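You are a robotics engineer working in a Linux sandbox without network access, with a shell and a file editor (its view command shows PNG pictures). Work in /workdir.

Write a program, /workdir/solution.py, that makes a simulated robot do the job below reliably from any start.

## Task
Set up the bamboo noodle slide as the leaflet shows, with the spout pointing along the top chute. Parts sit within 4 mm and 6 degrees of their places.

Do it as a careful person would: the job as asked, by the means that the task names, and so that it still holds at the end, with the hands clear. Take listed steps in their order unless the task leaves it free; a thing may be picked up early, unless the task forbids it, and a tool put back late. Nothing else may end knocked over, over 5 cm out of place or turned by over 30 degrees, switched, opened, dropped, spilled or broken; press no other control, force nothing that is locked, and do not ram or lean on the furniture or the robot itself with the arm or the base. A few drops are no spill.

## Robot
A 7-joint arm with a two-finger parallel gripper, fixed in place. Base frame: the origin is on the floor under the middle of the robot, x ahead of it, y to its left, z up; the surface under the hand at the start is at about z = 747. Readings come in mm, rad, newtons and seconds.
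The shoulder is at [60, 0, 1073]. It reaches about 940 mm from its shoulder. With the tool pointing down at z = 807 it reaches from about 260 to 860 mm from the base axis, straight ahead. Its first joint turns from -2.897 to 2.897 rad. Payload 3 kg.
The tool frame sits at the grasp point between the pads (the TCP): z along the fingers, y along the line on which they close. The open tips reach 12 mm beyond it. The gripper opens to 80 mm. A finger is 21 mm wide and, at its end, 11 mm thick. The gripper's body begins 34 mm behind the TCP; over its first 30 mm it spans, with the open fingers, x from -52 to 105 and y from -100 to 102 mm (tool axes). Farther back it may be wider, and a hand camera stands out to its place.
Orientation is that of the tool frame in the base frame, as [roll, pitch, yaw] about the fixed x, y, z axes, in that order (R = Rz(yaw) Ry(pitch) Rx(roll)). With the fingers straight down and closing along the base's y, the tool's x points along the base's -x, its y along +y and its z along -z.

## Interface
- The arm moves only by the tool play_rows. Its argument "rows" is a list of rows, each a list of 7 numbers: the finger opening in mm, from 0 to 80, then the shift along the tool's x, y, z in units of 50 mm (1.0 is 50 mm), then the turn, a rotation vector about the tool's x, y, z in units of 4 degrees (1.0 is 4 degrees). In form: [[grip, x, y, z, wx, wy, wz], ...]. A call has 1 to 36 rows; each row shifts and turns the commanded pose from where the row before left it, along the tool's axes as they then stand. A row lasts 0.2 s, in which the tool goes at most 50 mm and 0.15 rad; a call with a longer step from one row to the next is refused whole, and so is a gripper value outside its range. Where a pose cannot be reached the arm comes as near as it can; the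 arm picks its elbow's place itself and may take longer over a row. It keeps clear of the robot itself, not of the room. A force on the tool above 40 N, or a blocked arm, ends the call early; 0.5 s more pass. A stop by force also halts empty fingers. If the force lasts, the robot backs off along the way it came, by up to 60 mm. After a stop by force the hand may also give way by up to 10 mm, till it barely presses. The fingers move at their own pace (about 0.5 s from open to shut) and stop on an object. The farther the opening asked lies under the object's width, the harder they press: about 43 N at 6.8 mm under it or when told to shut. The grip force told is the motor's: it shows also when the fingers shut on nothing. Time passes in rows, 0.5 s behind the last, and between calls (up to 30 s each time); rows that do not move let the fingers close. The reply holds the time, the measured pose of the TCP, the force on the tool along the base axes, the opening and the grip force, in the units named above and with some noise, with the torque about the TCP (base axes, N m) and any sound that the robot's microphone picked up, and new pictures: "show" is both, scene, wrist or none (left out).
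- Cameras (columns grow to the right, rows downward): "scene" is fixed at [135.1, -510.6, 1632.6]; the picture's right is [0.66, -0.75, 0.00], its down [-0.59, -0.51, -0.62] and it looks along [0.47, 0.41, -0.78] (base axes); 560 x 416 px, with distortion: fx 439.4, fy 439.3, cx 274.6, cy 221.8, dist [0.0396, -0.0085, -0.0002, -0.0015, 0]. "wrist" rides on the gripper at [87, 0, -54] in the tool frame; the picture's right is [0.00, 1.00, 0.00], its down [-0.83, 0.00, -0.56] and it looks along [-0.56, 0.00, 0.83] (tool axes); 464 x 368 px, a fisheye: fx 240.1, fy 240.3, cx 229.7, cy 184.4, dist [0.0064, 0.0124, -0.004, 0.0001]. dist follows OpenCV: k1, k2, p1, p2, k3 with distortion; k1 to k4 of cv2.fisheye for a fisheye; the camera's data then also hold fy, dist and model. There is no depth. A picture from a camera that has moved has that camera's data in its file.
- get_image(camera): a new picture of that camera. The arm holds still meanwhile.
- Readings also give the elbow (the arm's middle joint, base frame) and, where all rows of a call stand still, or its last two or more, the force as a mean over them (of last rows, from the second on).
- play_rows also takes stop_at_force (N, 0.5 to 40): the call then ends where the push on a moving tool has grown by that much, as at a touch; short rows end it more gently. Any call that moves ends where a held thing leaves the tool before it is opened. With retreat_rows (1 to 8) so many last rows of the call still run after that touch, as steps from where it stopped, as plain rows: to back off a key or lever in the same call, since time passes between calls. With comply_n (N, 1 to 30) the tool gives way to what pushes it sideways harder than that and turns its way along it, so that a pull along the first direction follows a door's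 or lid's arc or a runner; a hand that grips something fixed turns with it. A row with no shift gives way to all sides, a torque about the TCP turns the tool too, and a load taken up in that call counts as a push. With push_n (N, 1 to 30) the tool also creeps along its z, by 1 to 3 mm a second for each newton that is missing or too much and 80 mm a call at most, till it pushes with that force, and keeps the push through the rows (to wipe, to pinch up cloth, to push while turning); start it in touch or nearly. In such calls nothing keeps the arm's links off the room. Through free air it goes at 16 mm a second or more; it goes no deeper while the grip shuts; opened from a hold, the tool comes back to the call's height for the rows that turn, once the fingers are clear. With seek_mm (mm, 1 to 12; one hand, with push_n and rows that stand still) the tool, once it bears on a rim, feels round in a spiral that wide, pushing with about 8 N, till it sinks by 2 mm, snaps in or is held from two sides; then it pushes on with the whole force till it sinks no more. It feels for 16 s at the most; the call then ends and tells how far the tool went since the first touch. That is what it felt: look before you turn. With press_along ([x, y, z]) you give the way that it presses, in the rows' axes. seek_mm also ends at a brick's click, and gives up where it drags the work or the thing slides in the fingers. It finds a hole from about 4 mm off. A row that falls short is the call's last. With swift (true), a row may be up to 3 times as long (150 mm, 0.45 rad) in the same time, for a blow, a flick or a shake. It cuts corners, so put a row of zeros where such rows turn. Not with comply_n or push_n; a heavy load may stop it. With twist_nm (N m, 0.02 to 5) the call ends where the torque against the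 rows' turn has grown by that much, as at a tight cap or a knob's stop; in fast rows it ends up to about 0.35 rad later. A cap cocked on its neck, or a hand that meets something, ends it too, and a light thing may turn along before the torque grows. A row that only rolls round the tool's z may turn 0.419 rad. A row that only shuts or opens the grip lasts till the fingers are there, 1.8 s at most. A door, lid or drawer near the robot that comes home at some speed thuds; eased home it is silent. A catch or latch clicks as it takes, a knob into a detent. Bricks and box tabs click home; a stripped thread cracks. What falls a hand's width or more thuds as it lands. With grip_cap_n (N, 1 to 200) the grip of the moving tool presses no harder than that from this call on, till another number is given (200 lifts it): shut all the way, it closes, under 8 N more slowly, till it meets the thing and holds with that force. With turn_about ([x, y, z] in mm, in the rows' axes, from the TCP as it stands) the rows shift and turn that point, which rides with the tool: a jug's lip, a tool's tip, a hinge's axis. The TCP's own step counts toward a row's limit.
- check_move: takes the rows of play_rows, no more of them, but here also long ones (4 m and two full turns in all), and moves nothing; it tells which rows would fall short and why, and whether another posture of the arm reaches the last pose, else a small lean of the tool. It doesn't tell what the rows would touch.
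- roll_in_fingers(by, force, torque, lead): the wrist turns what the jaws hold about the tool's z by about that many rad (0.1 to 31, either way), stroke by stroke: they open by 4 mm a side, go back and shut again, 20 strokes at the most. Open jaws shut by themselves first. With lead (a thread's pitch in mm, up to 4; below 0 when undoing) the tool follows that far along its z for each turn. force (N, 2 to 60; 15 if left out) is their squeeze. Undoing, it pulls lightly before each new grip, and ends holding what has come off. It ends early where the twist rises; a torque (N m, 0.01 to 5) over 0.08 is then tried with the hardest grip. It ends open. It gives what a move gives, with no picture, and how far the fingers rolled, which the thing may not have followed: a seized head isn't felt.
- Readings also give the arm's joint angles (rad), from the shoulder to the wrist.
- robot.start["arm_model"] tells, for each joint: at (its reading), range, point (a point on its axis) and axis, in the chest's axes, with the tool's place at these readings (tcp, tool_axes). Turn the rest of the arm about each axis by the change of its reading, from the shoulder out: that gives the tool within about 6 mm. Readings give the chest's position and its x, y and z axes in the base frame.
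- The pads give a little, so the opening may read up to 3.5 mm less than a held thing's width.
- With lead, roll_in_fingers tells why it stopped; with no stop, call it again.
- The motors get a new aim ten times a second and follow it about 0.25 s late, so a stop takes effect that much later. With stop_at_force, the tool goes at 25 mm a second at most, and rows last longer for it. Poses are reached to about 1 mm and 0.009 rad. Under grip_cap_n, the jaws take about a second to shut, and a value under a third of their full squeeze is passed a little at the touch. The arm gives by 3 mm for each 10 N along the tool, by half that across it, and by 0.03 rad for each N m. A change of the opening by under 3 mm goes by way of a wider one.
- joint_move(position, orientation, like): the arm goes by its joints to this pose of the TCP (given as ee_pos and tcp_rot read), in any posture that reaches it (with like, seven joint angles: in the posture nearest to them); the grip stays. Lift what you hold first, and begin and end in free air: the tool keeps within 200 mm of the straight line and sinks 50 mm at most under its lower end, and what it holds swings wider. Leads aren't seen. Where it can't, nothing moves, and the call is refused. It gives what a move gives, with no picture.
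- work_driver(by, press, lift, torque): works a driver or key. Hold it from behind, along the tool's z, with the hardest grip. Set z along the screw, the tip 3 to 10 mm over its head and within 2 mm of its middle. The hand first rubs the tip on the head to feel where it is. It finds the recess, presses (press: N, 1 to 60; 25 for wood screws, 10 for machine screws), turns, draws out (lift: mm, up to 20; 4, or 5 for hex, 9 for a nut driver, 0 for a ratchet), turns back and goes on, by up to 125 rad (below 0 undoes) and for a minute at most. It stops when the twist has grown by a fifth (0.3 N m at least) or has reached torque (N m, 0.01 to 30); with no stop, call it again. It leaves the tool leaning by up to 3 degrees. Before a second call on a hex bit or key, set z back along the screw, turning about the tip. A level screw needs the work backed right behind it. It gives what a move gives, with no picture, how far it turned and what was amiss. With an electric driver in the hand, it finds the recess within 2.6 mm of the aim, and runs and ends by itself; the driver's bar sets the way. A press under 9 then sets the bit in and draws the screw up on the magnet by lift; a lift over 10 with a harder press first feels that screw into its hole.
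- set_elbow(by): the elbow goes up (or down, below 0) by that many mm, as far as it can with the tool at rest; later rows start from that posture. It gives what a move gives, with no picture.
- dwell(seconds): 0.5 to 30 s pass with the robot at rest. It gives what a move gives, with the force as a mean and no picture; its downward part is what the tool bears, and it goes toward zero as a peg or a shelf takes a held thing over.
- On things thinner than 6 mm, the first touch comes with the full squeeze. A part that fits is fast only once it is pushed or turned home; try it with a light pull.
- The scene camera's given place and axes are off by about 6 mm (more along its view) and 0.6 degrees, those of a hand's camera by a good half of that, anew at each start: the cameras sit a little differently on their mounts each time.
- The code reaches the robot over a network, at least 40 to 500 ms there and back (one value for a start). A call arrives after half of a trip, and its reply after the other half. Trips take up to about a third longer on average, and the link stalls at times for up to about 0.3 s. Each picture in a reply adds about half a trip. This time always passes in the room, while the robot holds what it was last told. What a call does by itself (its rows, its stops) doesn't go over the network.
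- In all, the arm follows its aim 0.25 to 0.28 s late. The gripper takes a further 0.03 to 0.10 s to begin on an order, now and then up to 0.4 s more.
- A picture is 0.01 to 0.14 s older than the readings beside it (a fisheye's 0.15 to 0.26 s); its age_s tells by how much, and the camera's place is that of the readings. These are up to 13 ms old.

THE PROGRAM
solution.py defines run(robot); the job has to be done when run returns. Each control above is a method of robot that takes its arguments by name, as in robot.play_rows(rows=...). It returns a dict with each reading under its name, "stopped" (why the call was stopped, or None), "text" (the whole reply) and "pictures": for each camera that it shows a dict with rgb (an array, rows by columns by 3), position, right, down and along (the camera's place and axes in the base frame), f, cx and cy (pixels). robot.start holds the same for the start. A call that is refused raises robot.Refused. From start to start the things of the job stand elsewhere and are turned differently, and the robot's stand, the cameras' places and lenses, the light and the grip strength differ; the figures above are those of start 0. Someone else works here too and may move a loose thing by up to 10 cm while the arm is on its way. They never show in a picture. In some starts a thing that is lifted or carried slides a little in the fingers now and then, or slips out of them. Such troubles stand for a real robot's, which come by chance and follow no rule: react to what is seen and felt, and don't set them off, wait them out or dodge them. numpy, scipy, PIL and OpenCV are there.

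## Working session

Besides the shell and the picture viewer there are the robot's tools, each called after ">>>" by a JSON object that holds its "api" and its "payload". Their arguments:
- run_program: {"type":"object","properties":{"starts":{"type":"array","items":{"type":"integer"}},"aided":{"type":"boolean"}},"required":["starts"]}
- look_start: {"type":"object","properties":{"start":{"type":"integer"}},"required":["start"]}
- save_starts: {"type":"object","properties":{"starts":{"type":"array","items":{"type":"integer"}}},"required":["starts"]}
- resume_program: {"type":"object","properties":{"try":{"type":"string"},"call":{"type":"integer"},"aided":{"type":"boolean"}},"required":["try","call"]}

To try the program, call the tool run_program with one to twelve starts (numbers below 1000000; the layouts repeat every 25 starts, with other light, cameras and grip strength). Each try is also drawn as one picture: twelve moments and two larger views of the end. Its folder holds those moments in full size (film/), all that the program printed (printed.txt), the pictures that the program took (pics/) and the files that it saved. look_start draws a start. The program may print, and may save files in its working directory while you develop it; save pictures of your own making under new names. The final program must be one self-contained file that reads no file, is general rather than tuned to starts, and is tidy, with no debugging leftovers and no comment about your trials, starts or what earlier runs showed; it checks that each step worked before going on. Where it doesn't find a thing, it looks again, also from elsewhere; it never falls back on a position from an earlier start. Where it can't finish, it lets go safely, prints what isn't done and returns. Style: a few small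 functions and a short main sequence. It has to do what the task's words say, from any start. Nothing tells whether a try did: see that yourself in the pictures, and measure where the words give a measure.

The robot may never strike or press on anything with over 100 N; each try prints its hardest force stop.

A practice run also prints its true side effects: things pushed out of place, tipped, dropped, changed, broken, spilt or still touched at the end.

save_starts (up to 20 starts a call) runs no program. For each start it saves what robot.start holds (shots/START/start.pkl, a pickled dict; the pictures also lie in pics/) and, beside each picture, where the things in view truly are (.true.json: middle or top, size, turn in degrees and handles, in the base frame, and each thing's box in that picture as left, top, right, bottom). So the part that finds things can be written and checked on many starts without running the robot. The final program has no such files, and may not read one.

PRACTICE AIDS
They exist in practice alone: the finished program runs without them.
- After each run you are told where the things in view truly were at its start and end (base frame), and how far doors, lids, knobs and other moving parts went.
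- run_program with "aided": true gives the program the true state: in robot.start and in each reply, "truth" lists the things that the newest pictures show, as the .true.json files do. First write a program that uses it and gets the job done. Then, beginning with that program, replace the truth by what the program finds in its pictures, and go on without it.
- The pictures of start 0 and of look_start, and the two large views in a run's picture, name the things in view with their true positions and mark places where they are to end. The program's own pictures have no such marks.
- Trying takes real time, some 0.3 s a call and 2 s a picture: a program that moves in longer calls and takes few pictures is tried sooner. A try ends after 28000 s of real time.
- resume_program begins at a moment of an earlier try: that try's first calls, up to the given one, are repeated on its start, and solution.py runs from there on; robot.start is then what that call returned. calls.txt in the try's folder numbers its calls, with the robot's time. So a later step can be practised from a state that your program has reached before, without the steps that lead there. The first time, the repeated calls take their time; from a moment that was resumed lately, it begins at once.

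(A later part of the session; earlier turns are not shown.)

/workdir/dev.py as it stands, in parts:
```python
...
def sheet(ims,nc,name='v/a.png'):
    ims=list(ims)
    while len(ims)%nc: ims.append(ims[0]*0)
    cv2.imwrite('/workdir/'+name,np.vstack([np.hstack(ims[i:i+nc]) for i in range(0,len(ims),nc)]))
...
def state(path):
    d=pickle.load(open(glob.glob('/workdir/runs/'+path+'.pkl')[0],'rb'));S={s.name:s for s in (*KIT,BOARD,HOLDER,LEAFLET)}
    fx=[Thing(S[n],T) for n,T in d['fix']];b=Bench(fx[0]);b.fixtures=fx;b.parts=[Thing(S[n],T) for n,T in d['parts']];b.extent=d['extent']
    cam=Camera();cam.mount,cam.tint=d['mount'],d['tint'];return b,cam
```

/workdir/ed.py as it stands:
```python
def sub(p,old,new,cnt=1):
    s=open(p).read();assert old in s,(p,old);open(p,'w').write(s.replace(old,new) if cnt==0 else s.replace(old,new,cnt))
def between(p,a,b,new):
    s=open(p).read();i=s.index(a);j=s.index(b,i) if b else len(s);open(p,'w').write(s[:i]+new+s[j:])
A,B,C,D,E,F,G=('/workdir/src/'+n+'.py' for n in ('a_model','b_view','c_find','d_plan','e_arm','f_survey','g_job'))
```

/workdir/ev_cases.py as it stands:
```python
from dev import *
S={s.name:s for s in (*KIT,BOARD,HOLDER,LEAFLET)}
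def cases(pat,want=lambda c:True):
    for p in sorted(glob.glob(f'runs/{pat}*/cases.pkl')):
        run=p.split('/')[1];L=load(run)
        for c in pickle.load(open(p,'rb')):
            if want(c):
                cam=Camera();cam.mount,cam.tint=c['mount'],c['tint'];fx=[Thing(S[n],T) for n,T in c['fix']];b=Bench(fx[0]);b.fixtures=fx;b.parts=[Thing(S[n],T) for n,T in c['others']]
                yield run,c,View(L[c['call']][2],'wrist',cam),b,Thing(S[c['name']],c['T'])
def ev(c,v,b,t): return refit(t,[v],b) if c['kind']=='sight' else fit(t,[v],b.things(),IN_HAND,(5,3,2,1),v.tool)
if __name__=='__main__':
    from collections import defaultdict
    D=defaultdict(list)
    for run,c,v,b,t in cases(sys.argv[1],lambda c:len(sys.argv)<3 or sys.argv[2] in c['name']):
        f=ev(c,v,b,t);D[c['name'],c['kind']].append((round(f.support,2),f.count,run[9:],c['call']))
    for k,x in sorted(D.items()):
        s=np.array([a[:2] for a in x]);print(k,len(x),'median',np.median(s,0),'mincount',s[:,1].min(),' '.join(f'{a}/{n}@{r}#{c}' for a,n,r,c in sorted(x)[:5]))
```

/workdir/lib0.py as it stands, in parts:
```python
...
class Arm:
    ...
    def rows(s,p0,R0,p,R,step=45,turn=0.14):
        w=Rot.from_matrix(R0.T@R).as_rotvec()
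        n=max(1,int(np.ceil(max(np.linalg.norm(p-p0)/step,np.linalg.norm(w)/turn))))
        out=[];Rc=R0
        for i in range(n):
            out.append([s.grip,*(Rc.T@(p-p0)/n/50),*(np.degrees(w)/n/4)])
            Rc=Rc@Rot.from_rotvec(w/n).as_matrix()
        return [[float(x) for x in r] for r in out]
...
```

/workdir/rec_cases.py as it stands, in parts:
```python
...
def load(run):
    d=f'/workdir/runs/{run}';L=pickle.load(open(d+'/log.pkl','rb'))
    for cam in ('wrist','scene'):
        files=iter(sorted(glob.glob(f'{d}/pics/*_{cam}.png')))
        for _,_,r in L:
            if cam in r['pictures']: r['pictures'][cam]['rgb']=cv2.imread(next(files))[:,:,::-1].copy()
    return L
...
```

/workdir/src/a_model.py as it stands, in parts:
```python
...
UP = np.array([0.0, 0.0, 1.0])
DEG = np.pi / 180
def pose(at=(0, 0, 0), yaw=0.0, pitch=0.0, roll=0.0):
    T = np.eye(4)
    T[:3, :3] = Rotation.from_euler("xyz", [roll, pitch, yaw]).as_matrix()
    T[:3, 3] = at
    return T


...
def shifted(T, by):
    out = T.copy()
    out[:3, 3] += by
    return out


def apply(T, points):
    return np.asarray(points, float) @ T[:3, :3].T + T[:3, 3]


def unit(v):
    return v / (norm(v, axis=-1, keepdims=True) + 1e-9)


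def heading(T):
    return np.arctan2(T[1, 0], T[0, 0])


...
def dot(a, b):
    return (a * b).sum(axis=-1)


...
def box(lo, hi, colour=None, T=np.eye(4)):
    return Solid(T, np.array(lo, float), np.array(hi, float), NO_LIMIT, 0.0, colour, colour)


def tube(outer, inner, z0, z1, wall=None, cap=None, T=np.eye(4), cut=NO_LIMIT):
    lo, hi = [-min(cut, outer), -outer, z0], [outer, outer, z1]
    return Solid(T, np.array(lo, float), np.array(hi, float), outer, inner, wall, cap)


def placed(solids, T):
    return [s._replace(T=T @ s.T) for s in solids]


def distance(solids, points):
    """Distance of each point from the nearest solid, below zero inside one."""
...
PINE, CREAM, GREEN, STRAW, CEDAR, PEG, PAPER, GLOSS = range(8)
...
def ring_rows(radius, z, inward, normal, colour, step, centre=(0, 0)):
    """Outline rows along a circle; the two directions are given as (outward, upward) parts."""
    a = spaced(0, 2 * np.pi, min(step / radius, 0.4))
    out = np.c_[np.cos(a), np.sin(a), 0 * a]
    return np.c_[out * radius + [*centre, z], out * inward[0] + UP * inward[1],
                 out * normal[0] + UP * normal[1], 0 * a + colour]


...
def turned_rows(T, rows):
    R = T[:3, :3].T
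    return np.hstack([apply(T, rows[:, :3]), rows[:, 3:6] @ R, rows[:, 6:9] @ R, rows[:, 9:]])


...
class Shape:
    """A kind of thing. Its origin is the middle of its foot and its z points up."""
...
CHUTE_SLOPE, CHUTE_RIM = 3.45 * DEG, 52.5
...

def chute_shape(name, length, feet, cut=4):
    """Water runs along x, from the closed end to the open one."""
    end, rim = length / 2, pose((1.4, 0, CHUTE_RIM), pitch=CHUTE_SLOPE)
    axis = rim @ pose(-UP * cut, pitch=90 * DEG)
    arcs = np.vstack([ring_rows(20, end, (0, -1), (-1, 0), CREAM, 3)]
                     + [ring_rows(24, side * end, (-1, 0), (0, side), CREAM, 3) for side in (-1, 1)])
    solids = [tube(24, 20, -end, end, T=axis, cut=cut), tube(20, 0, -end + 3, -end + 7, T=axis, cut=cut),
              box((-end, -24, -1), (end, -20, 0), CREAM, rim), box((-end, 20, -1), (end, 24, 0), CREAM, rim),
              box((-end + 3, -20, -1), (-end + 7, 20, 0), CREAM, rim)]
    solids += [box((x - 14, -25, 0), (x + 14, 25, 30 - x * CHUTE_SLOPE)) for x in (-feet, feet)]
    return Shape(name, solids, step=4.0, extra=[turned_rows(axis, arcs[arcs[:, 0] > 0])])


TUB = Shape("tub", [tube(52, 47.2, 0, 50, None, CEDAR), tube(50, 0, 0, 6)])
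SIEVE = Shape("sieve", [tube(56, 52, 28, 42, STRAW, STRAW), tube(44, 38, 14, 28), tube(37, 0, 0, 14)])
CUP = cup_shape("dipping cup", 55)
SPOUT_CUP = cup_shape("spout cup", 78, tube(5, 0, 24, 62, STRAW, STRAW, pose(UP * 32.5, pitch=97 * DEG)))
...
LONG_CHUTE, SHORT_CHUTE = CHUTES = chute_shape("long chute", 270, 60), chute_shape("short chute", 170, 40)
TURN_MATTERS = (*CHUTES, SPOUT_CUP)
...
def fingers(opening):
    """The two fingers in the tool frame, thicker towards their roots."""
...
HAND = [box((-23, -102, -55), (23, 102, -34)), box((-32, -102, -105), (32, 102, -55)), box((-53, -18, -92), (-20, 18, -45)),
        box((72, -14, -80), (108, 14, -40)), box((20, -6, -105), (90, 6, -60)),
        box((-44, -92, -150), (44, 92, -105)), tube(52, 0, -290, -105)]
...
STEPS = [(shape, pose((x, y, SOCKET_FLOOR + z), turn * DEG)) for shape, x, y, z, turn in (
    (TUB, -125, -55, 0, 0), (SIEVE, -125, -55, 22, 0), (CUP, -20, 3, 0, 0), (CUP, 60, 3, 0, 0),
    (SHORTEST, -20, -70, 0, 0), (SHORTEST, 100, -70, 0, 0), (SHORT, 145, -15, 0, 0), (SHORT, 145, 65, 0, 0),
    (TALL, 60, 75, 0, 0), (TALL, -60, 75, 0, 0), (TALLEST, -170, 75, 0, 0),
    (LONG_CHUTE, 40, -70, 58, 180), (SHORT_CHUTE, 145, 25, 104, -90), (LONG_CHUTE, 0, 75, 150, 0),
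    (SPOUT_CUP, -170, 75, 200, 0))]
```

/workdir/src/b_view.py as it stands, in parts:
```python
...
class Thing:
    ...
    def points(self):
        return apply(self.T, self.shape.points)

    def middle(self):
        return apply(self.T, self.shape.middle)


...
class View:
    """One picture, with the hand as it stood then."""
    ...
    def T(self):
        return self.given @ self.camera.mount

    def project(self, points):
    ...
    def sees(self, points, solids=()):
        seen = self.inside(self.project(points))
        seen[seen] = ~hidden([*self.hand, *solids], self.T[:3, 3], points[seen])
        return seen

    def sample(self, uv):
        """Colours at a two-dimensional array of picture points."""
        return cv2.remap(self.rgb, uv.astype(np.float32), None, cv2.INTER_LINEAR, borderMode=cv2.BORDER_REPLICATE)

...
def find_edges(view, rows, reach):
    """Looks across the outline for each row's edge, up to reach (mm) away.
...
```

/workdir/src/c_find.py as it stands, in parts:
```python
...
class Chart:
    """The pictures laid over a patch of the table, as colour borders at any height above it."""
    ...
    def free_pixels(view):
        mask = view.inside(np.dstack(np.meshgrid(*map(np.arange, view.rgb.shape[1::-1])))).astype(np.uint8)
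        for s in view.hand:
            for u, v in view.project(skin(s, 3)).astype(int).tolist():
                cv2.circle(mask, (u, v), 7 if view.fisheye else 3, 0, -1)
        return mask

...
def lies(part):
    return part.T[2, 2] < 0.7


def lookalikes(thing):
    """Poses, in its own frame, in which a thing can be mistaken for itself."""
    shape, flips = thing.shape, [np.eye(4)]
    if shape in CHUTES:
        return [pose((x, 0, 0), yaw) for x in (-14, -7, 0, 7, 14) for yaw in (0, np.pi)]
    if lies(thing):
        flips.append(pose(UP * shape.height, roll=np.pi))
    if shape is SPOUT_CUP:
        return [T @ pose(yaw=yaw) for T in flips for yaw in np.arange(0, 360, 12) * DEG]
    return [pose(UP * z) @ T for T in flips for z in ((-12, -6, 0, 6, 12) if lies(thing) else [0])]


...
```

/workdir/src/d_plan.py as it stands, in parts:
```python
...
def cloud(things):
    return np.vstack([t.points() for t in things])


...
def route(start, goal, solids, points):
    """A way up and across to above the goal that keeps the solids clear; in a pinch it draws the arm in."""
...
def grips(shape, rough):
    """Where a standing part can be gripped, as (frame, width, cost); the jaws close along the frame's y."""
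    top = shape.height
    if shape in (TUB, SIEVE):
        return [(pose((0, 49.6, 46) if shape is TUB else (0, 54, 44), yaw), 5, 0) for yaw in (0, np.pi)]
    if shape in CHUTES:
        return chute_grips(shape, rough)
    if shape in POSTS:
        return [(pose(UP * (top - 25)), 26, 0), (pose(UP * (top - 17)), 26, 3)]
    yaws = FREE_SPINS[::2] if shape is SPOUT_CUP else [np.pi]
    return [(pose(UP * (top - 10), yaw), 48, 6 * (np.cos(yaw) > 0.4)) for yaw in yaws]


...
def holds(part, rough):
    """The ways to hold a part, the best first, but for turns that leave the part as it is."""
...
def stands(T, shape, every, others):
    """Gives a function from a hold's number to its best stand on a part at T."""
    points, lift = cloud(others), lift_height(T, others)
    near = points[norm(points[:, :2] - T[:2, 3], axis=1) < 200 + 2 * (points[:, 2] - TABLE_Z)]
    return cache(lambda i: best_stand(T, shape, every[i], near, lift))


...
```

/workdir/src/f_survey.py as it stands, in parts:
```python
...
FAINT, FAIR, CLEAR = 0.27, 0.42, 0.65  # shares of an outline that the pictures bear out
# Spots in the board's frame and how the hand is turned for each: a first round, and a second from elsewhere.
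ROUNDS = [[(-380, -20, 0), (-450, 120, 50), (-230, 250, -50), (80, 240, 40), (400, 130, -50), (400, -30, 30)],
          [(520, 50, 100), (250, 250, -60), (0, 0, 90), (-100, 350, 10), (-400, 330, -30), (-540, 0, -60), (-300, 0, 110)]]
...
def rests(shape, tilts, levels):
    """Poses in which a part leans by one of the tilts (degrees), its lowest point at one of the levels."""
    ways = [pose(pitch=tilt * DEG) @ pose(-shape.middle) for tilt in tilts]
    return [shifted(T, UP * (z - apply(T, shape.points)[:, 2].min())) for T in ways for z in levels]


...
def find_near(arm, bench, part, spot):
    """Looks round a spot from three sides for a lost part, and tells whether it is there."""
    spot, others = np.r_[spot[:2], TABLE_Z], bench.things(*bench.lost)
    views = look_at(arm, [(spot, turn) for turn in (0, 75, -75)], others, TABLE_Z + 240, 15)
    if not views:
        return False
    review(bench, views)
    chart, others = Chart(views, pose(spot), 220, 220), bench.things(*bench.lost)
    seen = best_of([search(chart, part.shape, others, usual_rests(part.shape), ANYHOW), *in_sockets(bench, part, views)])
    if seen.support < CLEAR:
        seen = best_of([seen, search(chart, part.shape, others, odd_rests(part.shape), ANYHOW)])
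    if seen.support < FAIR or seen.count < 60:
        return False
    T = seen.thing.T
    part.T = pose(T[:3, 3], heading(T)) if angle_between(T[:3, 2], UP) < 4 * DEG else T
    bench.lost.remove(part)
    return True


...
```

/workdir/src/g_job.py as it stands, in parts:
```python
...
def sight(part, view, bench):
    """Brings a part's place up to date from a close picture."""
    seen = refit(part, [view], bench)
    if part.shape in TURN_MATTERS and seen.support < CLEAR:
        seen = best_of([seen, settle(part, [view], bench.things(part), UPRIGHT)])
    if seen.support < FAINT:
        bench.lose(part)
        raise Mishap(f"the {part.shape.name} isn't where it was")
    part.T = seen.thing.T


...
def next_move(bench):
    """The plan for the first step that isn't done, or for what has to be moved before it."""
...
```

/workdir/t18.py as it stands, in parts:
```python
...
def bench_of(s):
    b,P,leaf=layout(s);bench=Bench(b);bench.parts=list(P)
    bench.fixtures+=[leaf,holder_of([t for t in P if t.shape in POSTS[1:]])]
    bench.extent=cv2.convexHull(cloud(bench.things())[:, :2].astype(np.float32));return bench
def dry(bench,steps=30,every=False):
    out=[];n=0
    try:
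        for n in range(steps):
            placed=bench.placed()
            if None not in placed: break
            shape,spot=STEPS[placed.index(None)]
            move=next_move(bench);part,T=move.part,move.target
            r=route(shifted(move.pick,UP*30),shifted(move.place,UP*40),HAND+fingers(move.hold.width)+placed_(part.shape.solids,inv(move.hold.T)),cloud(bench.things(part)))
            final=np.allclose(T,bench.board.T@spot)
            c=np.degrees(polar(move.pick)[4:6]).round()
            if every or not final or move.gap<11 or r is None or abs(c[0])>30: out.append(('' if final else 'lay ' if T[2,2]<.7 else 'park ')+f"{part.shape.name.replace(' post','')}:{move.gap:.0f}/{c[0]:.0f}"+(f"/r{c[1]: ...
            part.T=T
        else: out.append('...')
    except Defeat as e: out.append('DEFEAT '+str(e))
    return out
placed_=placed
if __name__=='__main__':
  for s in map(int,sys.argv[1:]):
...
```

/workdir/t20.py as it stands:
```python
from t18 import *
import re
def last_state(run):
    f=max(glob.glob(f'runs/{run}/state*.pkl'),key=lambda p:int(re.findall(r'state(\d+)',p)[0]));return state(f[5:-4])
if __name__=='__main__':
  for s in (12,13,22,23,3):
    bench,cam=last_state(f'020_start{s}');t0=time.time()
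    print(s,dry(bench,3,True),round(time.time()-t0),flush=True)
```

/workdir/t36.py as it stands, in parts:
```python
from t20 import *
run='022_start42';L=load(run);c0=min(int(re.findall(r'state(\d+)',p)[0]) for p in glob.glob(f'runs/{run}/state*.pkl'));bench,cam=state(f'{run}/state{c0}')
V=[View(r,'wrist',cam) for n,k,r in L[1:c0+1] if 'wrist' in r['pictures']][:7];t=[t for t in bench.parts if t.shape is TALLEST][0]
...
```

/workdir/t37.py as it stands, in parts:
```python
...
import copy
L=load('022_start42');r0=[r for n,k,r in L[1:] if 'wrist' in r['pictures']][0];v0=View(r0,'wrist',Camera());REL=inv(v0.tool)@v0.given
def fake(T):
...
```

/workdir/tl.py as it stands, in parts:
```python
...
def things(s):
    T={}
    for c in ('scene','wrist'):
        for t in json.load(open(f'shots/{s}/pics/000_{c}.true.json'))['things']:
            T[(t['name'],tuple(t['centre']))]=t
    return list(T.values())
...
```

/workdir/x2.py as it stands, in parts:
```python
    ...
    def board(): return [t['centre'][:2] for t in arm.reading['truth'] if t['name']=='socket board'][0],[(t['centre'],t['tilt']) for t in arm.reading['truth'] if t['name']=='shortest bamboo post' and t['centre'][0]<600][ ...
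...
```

View /workdir/v/a.png

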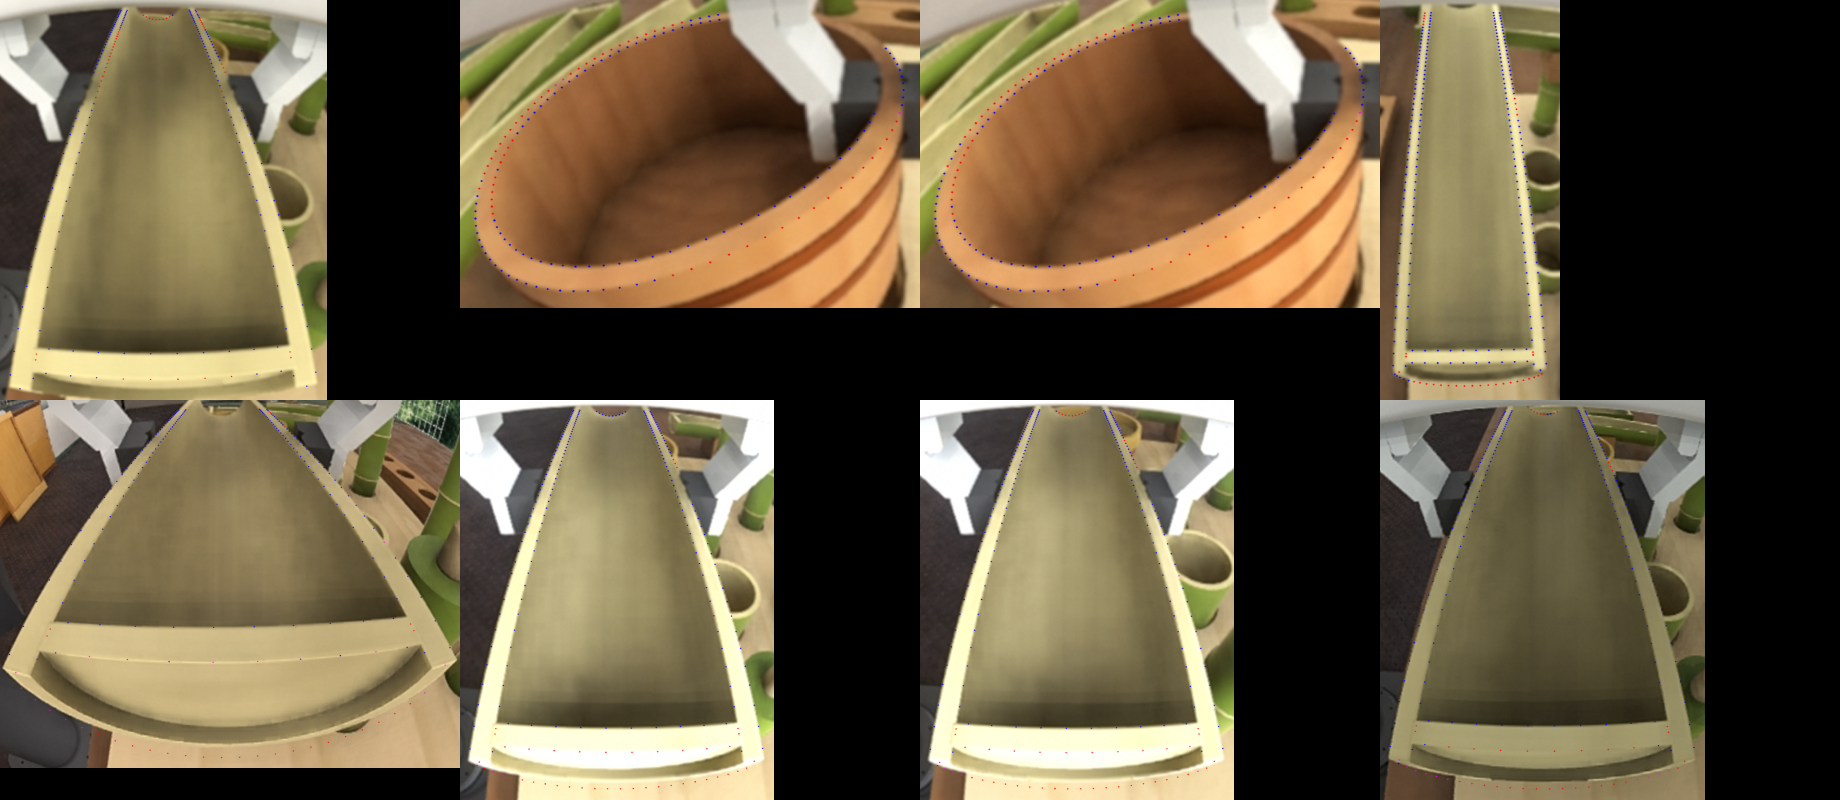

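```bash
cd /workdir && cat > t39.py <<'E'
from ev_cases import *
CS=list(cases('022',lambda c:'chute' in c['name']));print(len(CS))
FT=[(v,b,ev(c,v,b,t).thing) for run,c,v,b,t in CS[::2]]
def rows_for(shape,which,shear,shift,rad,cut=4):
    end=135 if shape is LONG_CHUTE else 85;rim=pose((1.4,0,CHUTE_RIM),pitch=CHUTE_SLOPE);axis=rim@pose(-UP*cut,pitch=90*DEG)
    a=[ring_rows(rad-4,end,(0,-1),(-1,0),CREAM,3),ring_rows(rad,end,(-1,0),(0,1),CREAM,3),ring_rows(rad,-end,(-1,0),(0,-1),CREAM,3)][which];a=a[a[:,0]>0]
    a[:,2]+=shear*(a[:,0]+cut)*CHUTE_SLOPE+shift;return turned_rows(axis,a)
for which in range(3):
    res=[]
    for shear,shift,rad in product((0,.5,1,1.5),(-.6,0,.6),(23,23.5,24,24.5)):
        tot=n=0
        for v,b,t in FT:
            r=turned_rows(t.T,rows_for(t.shape,which,shear,shift,rad));s=v.T[:3,3]-r[:,:3];r=r[dot(unit(s),r[:,6:9])>.1]
            if len(r): r=r[v.sees(r[:,:3])]
            if len(r): off,cl,fo=find_edges(v,r,1);tot+=(cl*np.exp(-(off/.8)**2)).sum();n+=len(r)
        res.append((round(tot),n,shear,shift,rad))
    print(which,sorted(res)[::-1][:6],[r for r in res if r[2:]==(0,0,24)])
E
time python t39.py | sed 's/np.float64//g'
```

```text
242
0 [(770, 1690, 0.5, -0.6, 24), (747, 1757, 0.5, -0.6, 24.5), (708, 1611, 0.5, -0.6, 23.5), (652, 1690, 0, 0, 24), (617, 1580, 0.5, -0.6, 23), (616, 1757, 0, 0, 24.5)] [(652, 1690, 0, 0, 24)]
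1 [(154, 307, 0.5, -0.6, 24), (139, 305, 0, 0, 24), (139, 294, 0.5, -0.6, 23.5), (119, 292, 0, 0, 23.5), (114, 322, 0, -0.6, 24.5), (113, 310, 0, -0.6, 24)] [(139, 305, 0, 0, 24)]
2 [(231, 629, 1, 0, 24.5), (200, 605, 1, 0, 24), (192, 633, 0.5, 0.6, 24.5), (175, 624, 1.5, -0.6, 24.5), (170, 600, 1.5, -0.6, 24), (147, 608, 0.5, 0.6, 24)] [(56, 555, 0, 0, 24)]
real	0m44.353s
user	0m40.965s
sys	0m3.316s
```

```bash
cd /workdir && python - <<'E'
from ed import *
between(A,"def chute_shape","TUB = Shape",'''def chute_shape(name, length, feet, cut=4):
    """Water runs along x, from the closed end to the open one."""
    end, rim = length / 2, pose((1.4, 0, CHUTE_RIM), pitch=CHUTE_SLOPE)
    axis, closed_end = rim @ pose(-UP * cut, pitch=90 * DEG), pose(apply(rim, (-end, 0, 0)) - UP * cut, pitch=90 * DEG)
    arcs = [(axis, ring_rows(20, end, (0, -1), (-1, 0), CREAM, 3)),
            (axis, ring_rows(24, end, (-1, 0), (0, 1), CREAM, 3)),
            (closed_end, ring_rows(24.5, 0, (-1, 0), (0, -1), CREAM, 3))]
    solids = [tube(24, 20, -end + 2, end, T=axis, cut=cut), tube(20, 0, -end + 3, -end + 7, T=axis, cut=cut),
              box((-end, -24, -1), (end, -20, 0), CREAM, rim), box((-end, 20, -1), (end, 24, 0), CREAM, rim),
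              box((-end + 3, -20, -1), (-end + 7, 20, 0), CREAM, rim)]
    solids += [box((x - 14, -25, 0), (x + 14, 25, 30 - x * CHUTE_SLOPE)) for x in (-feet, feet)]
    return Shape(name, solids, step=4.0, extra=[turned_rows(T, rows[rows[:, 0] > 0]) for T, rows in arcs])


''')
sub(F,"(-230, 250, -50), (80, 240, 40), (400, 130, -50), (400, -30, 30)],","(-230, 250, -50), (-100, 220, 0), (80, 240, 40), (100, 220, 0),\n           (400, 130, -50), (400, -30, 30)],")
sub(C,'''    if lies(thing):
        flips''','''    if shape in (TUB, SIEVE):
        return [pose((x, y, 0)) for x, y in product((-5, 0, 5), repeat=2)]
    if lies(thing):
        flips''')
sub(G,"    if part.shape in TURN_MATTERS and seen.support < CLEAR:","    if seen.support < CLEAR:")
E
python ev_cases.py 022 chute
```

```text
('long chute', 'measure') 73 median [  0.91 173.  ] mincount 108.0 0.54/224@49#208 0.55/231@34#231 0.7/230@48#193 0.71/158@42#277 0.74/156@42#276
('long chute', 'sight') 85 median [  1.01 240.  ] mincount 110.0 0.74/334@44#242 0.75/314@48#195 0.8/340@49#257 0.84/314@45#268 0.86/314@34#235
('short chute', 'measure') 44 median [  0.83 185.5 ] mincount 120.0 0.7/148@48#203 0.71/142@48#204 0.71/142@48#205 0.72/120@49#221 0.73/208@44#251
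('short chute', 'sight') 40 median [  0.98 215.  ] mincount 136.0 0.75/224@32#248 0.8/215@44#256 0.8/240@48#209 0.81/215@34#263 0.85/215@45#282
```

```bash
cd /workdir && cat > mc0.py <<'E'
# dry sequences per layout -> seq/<layout>.pkl : list of (parts, index, route points)
from t18 import *
os.makedirs('seq',exist_ok=True)
for s in map(int,sys.argv[1:]):
    t0=time.time();bench=bench_of(s);seq=[];out=[]
    while None in bench.placed() and len(seq)<30:
        move=next_move(bench);part=move.part
        r=route(shifted(move.pick,UP*30),shifted(move.place,UP*40),HAND+fingers(move.hold.width)+placed_(part.shape.solids,inv(move.hold.T)),cloud(bench.things(part)))
        seq.append(([t.T.copy() for t in bench.parts],bench.parts.index(part),np.array([(T@inv(move.hold.T))[:3,3] for T in r])))
        if not np.allclose(move.target,bench.board.T@STEPS[bench.placed().index(None)][1]): out.append(f"{part.shape.name}->{apply(inv(bench.board.T),move.target[:3,3])[:2].round().astype(int).tolist()}")
        part.T=move.target
    pickle.dump(seq,open(f'seq/{s}.pkl','wb'));print(s,round(time.time()-t0),len(seq),out,flush=True)
E
(OMP_NUM_THREADS=1 python mc0.py $(seq 0 2 24) > o1.txt 2>&1 & OMP_NUM_THREADS=1 python mc0.py $(seq 1 2 23) > o2.txt 2>&1; wait); cat o1.txt o2.txt
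```

```text
0 25 16 ['tallest post->[360, 80]']
2 41 17 ['tall post->[360, -40]', 'tallest post->[480, 80]']
4 32 16 ['tallest post->[360, 80]']
6 30 16 ['tallest post->[360, -40]']
8 29 16 ['tallest post->[360, -40]']
10 42 18 ['tall post->[480, -120]', 'tall post->[440, 40]', 'tallest post->[400, -80]']
12 26 16 ['tallest post->[360, -40]']
14 35 17 ['tallest post->[320, -40]', 'short post->[360, 120]']
16 36 16 ['tall post->[360, -40]']
18 48 17 ['tall post->[360, -80]', 'tallest post->[320, 40]']
20 36 17 ['tallest post->[400, -40]', 'long chute->[-480, -120]']
22 35 17 ['spout cup->[360, -80]', 'tallest post->[520, -120]']
24 57 18 ['tallest post->[360, -120]', 'tall post->[360, 40]', 'short chute->[360, -40]']
1 32 17 ['tallest post->[320, -40]', 'tall post->[360, 120]']
3 31 17 ['tallest post->[440, -40]', 'short chute->[400, -40]']
5 22 16 ['tallest post->[360, 80]']
7 31 17 ['tallest post->[360, -40]', 'short post->[320, 80]']
9 46 19 ['tallest post->[360, -80]', 'short post->[520, -40]', 'tall post->[280, -80]', 'long chute->[400, -80]']
11 30 16 ['tallest post->[440, -40]']
13 46 17 ['tall post->[480, 80]', 'tallest post->[480, -40]']
15 26 17 ['tall post->[360, -40]', 'tallest post->[480, 40]']
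17 45 18 ['tallest post->[360, -80]', 'tall post->[320, 40]', 'short post->[280, -40]']
19 43 17 ['tall post->[320, 0]', 'tallest post->[400, 120]']
21 47 18 ['tall post->[320, -80]', 'tallest post->[320, 80]', 'tall post->[280, 0]']
23 38 17 ['tallest post->[320, 0]', 'long chute->[-440, 40]']
```

```bash
cd /workdir && cat > t40.py <<'E'
from t20 import *
ims=[]
for run in sorted(os.path.basename(p) for p in glob.glob('runs/022*')):
    L=load(run);c0=min(int(re.findall(r'state(\d+)',p)[0]) for p in glob.glob(f'runs/{run}/state*.pkl'));bench,cam=state(f'{run}/state{c0}')
    V=[View(r,'wrist',cam) for n,k,r in L[1:c0+1] if 'wrist' in r['pictures']]
    xs,ys=np.arange(-800,800,2.),np.arange(600,-300,-2.);P=apply(bench.board.T,np.dstack([*np.meshgrid(xs,ys),np.zeros((len(ys),len(xs)))]));St=[]
    for v in V:
        uv=v.project(P).astype('f4');m=cv2.remap(Chart.free_pixels(v),uv,None,cv2.INTER_NEAREST);c=v.sample(uv);c[m==0]=np.nan;St.append(c)
    im=np.nan_to_num(np.nanmedian(St,0)).astype('u1')[:,:,::-1].copy()
    h=apply(inv(bench.board.T),np.c_[bench.extent[:,0],np.zeros(len(bench.extent))]);cv2.polylines(im,[np.c_[(h[:,0]+800)/2,(600-h[:,1])/2].astype('i4')],True,(0,0,255),1)
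    r=apply(inv(bench.board.T),(0,0,747));cv2.putText(im,f"{run[9:]} robot {r[:2].round()}",(5,20),0,.6,(255,255,255),1);ims.append(im)
sheet(ims,2)
E
python t40.py 2>/dev/null
```

```text
(no output)
```

View /workdir/v/a.png

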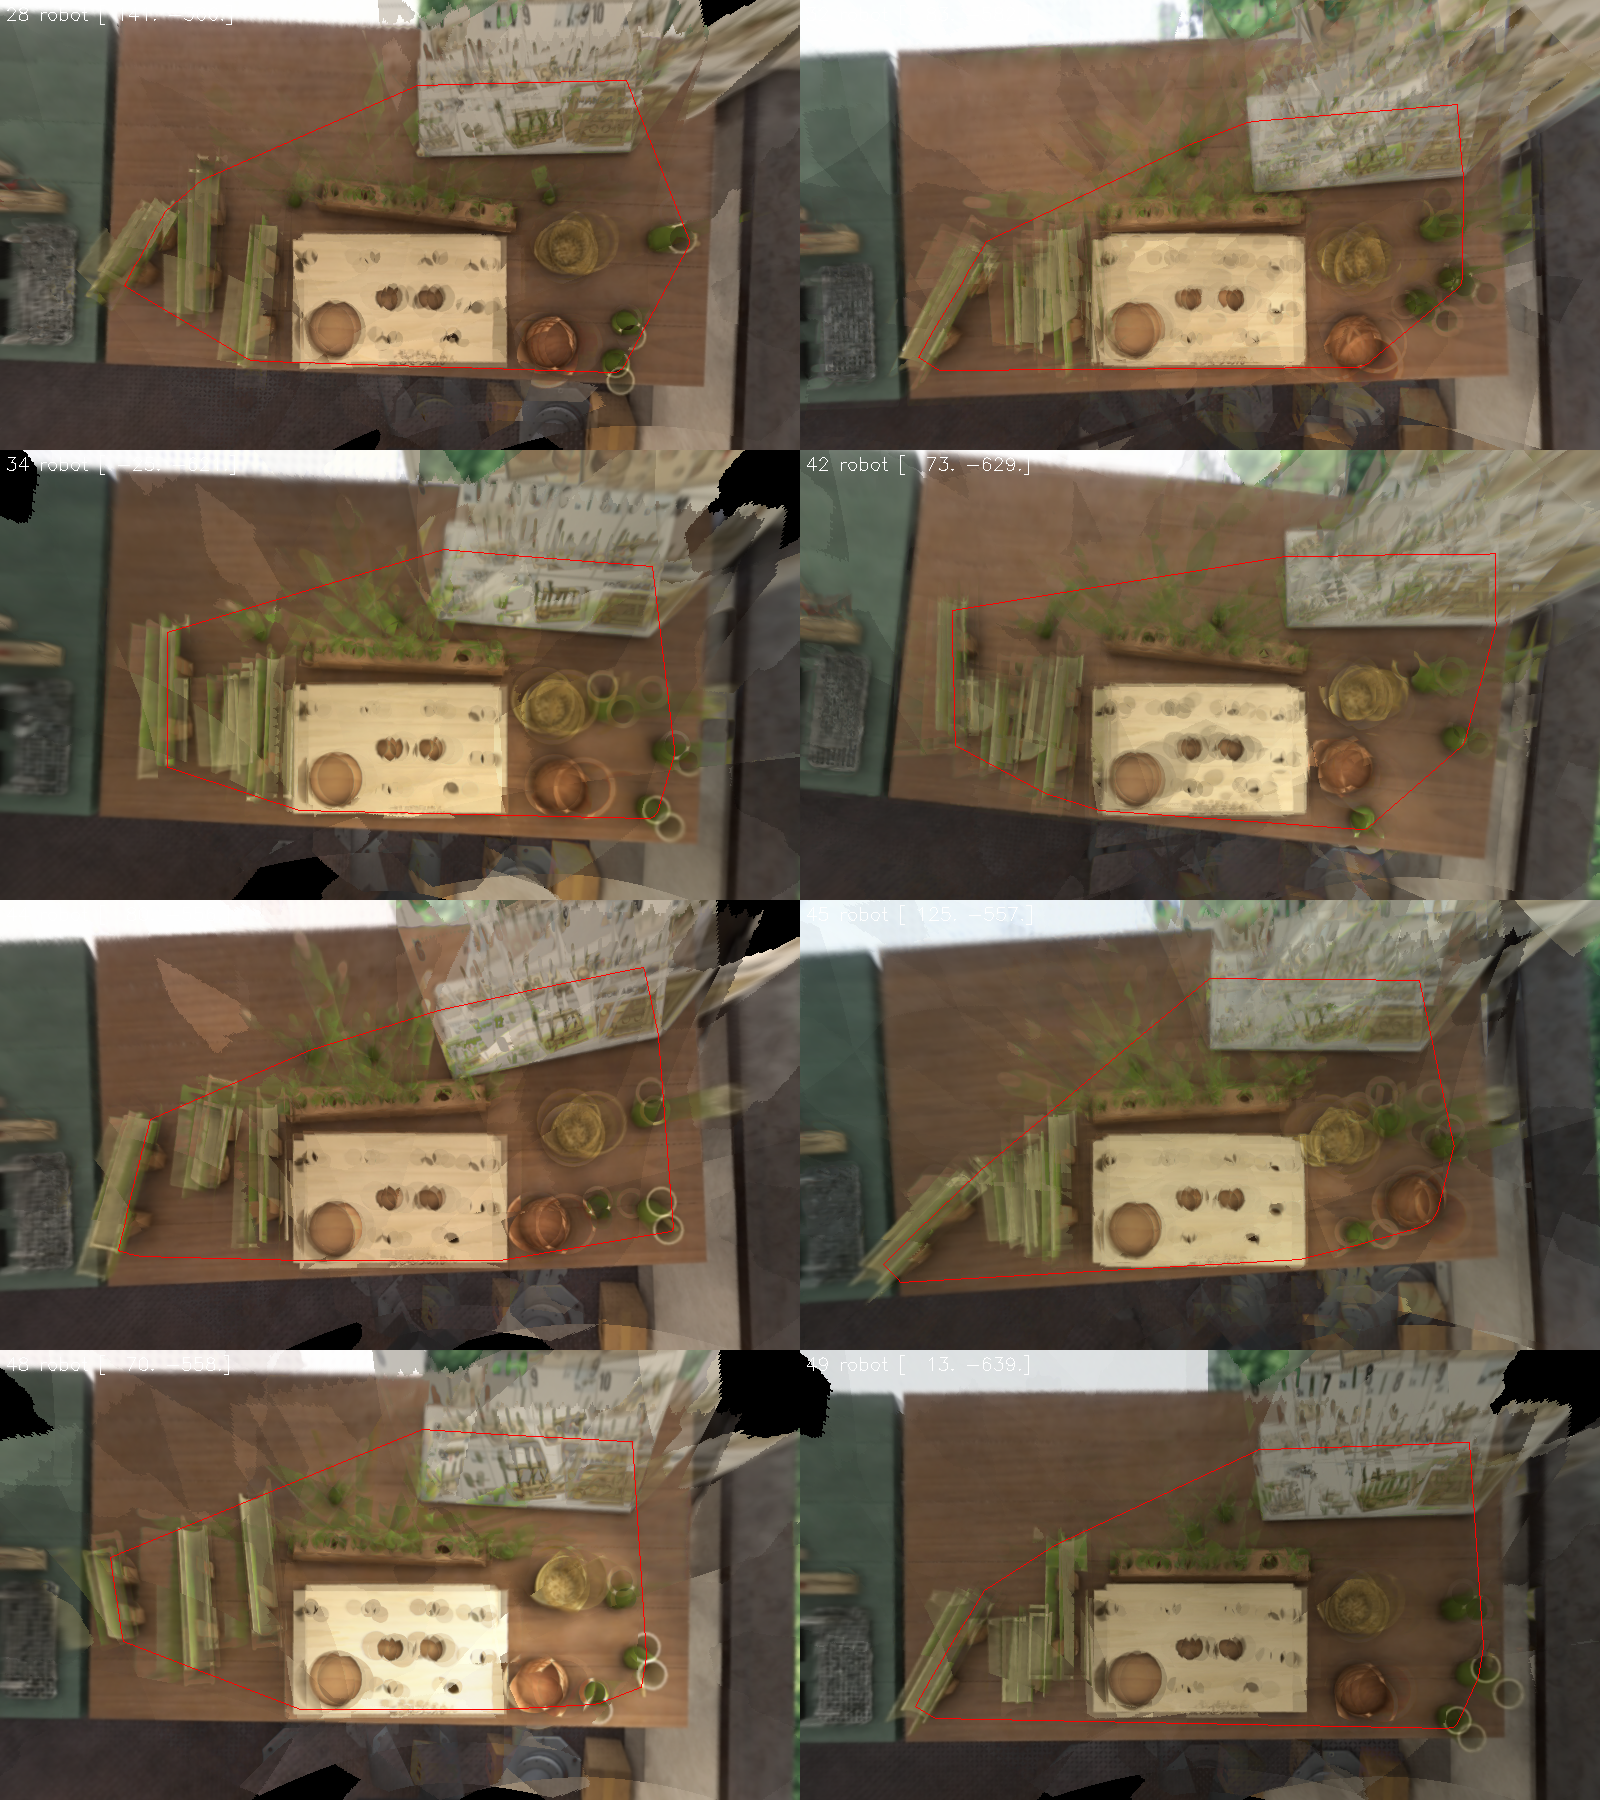

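```bash
cd /workdir && cat > mc1.py <<'E'
# drop Monte Carlo: python mc1.py first last step
from t18 import *
def table_of(bench):
    y=min((-90,-45),key=lambda a:abs(a*DEG-heading(bench.board.T)))*DEG;return pose(bench.board.T[:3,3],y)@pose((0,200,0))
def case(seed):
    rng=np.random.default_rng(seed);s=seed%25;seq=pickle.load(open(f'seq/{s}.pkl','rb'));bench=bench_of(s);tab=table_of(bench)
    if 'TABLE' in globals(): bench.table=Thing(TABLE,tab)
    ok=[k for k,(Ts,i,r) in enumerate(seq) if bench.parts[i].shape in (*POSTS,CUP,SPOUT_CUP)];k=rng.choice(ok);Ts,i,r=seq[k]
    for t,T in zip(bench.parts,Ts): t.T=T
    part=bench.parts[i];others=bench.things(part);p=r[rng.integers(len(r))];sol=[x for t in others for x in t.solids()]
    for n in range(400):
        at=p[:2]+rng.normal(0,45+n/4,2);T=pose((*at,747),rng.uniform(0,7))@rests(part.shape,[90],[0])[0]
        if part.shape is SPOUT_CUP: T=pose((*at,747+24),rng.uniform(0,7))@pose(pitch=90*DEG)@pose(-part.shape.middle,rng.choice([-1,1])*115*DEG)
        m=apply(inv(bench.board.T),apply(T,part.shape.middle))
        if abs(m[0])<195 and abs(m[1])<115: T=shifted(T,UP*26)
        m=apply(inv(tab),apply(T,part.shape.middle));l=apply(inv(bench.fixtures[1].T),apply(T,part.shape.middle))
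        if distance(sol,apply(T,part.shape.points)).min()>0.5 and abs(m[0])<590 and abs(m[1])<340 and not(abs(l[0])<210 and l[1]>0): break
    part.T=T;return bench,part,k
def rel(bench,p): return apply(inv(bench.board.T),p)[:2].round().astype(int).tolist()
def recover(bench,part,most=8):
    out=[]
    try:
        for n in range(most):
            move=next_move(bench);final=any(np.allclose(move.target,bench.board.T@sp) for _,sp in STEPS)
            r=route(shifted(move.pick,UP*30),shifted(move.place,UP*40),HAND+fingers(move.hold.width)+placed_(move.part.shape.solids,inv(move.hold.T)),cloud(bench.things(move.part)))
            move.part.T=move.target
            out.append(('put ' if final else 'lay ' if lies(move.part) else 'stand ' if move.part is part else 'park ')+('' if move.part is part else move.part.shape.name.replace(' post',''))+('' if final else str(rel(bench,move.part.middle())))+f":{move.gap:.0f}"+(' NOROUTE' if r is None else ''))
            if not lies(part): return 'ok',out
    except Defeat as e: return 'FAIL',out
    return 'LOOP',out
if __name__=='__main__':
  for seed in (range(*map(int,sys.argv[1:4])) if sys.argv[1]!='-' else map(int,sys.argv[2:])):
    bench,part,k=case(seed);t0=time.time();d=f"{seed} {part.shape.name} {rel(bench,part.middle())} z{part.middle()[2]-747:.0f}"
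    res,out=recover(bench,part);print(res,d,f'{time.time()-t0:.0f}s',' | '.join(out),flush=True)
E
(OMP_NUM_THREADS=1 timeout 560 python mc1.py 0 60 2 > o1.txt 2>&1 & OMP_NUM_THREADS=1 timeout 560 python mc1.py 1 60 2 > o2.txt 2>&1; wait); cat o1.txt o2.txt
```

```text
FAIL 0 tallest post [21, 9] z39 42s 
ok 2 tallest post [409, -52] z13 2s put :13
ok 4 tall post [34, 81] z39 55s lay [400, 160]:1 | put :13 NOROUTE
FAIL 6 shortest post [134, 79] z39 102s park short[280, 0]:19
ok 8 tall post [-126, 70] z39 63s lay [400, 40]:7 | put :13
ok 10 tall post [-62, 24] z39 23s lay [440, 80]:8 | put :13
ok 12 short post [-4, 75] z39 30s lay [280, 40]:9 | put :9
ok 14 dipping cup [116, -77] z50 5s stand [320, 0]:11
ok 16 tall post [179, 113] z39 21s lay [360, 40]:8 | stand [360, -40]:8
ok 18 tallest post [189, 1] z39 28s lay [360, 40]:7 | put :13
ok 20 tallest post [382, -5] z13 16s lay [360, 0]:13 | put :13
FAIL 22 tall post [9, 231] z13 11s 
FAIL 24 shortest post [34, -75] z39 42s 
ok 26 tallest post [177, 78] z39 18s lay [320, 0]:9 | put :9
ok 28 tall post [-5, 110] z39 20s lay [320, 0]:12 | put :13
ok 30 dipping cup [386, 127] z24 20s lay [320, -40]:10 | stand [360, 40]:10
ok 32 tallest post [384, -16] z13 3s put :9
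ok 34 dipping cup [374, -68] z24 13s lay [360, -120]:10 | stand [320, -120]:10
ok 36 short post [186, 106] z39 19s lay [440, -40]:13 | put :13
ok 38 tall post [186, 23] z39 4s stand [480, 80]:8
ok 40 tallest post [382, -123] z13 4s stand [480, 40]:13
ok 42 dipping cup [101, -12] z50 3s stand [320, -80]:11
FAIL 1 shortest post [14, 70] z39 36s 
FAIL 3 tall post [170, 245] z13 12s 
ok 5 tall post [73, 53] z39 34s lay [400, 160]:3 | put :13
FAIL 7 spout cup [22, 85] z50 21s 
FAIL 9 tall post [326, -103] z13 24s 
ok 11 dipping cup [438, 18] z24 11s lay [480, -80]:10 | stand [480, -80]:10
ok 13 tallest post [-137, 110] z39 22s lay [400, 80]:13 | put :13
FAIL 15 spout cup [1, 53] z50 24s 
FAIL 17 tall post [63, 108] z39 41s 
FAIL 19 short post [28, 87] z39 52s 
ok 21 shortest post [85, -48] z39 42s lay [240, 160]:8 | stand [320, 80]:8
ok 23 dipping cup [114, 19] z50 22s lay [320, 0]:9 | stand [320, -40]:9
FAIL 25 short post [261, 170] z13 38s 
ok 27 dipping cup [113, 58] z50 18s lay [360, -40]:10 | stand [320, -40]:10
ok 29 spout cup [479, -51] z24 3s put :18
```

```bash
cd /workdir && cat > mc2.py <<'E'
from mc1 import *
def pickgap(part,others):
    every=holds(part,True);pk=stands(part.T,part.shape,every,others);return round(max(pk(i).gap if pk(i).tool is not None else -99 for i in range(len(every))))
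def draw(bench,part):
    im=np.full((350,640,3),40,'u1');B=inv(bench.board.T);px=lambda p:np.c_[(p[:,0]+640)/2,(480-p[:,1])/2].astype(int)
    for t in sorted(bench.things(),key=lambda t:t.points()[:,2].max()):
        p=apply(B,t.points());col=(0,0,255) if t is part else (90,130,150) if t in bench.fixtures else (60,120+t.shape.height/2,60)
        for u in px(p): cv2.circle(im,tuple(map(int,u)),1,col,-1)
    return im
ims=[]
for seed in map(int,sys.argv[1:]):
    bench,part,k=case(seed);t0=time.time();pl=[t for t in bench.placed() if t]
    g=pickgap(part,bench.things(part)),pickgap(part,bench.fixtures+pl),pickgap(part,bench.fixtures+bench.things(part,*pl,*bench.fixtures)),pickgap(part,bench.fixtures)
    im=draw(bench,part);cv2.putText(im,f"{seed} {part.shape.name} {g}",(5,20),0,.6,(255,255,255),1);ims.append(im);print(seed,g,round(time.time()-t0))
sheet(ims,3)
E
python mc2.py 0 6 22 24 1 3 7 9 15 17 19 25
```

```text
0 (1, 1, 21, 21) 14
6 (11, 21, 11, 21) 4
22 (-5, -5, -5, -5) 6
24 (8, 8, 21, 21) 4
1 (17, 18, 21, 21) 4
3 (-4, -4, -4, -4) 6
7 (-1, -1, 30, 30) 10
9 (17, 17, 17, 17) 7
15 (-22, -22, 30, 30) 10
17 (22, 22, 30, 30) 7
19 (20, 21, 21, 21) 7
25 (16, 17, 16, 17) 3
```

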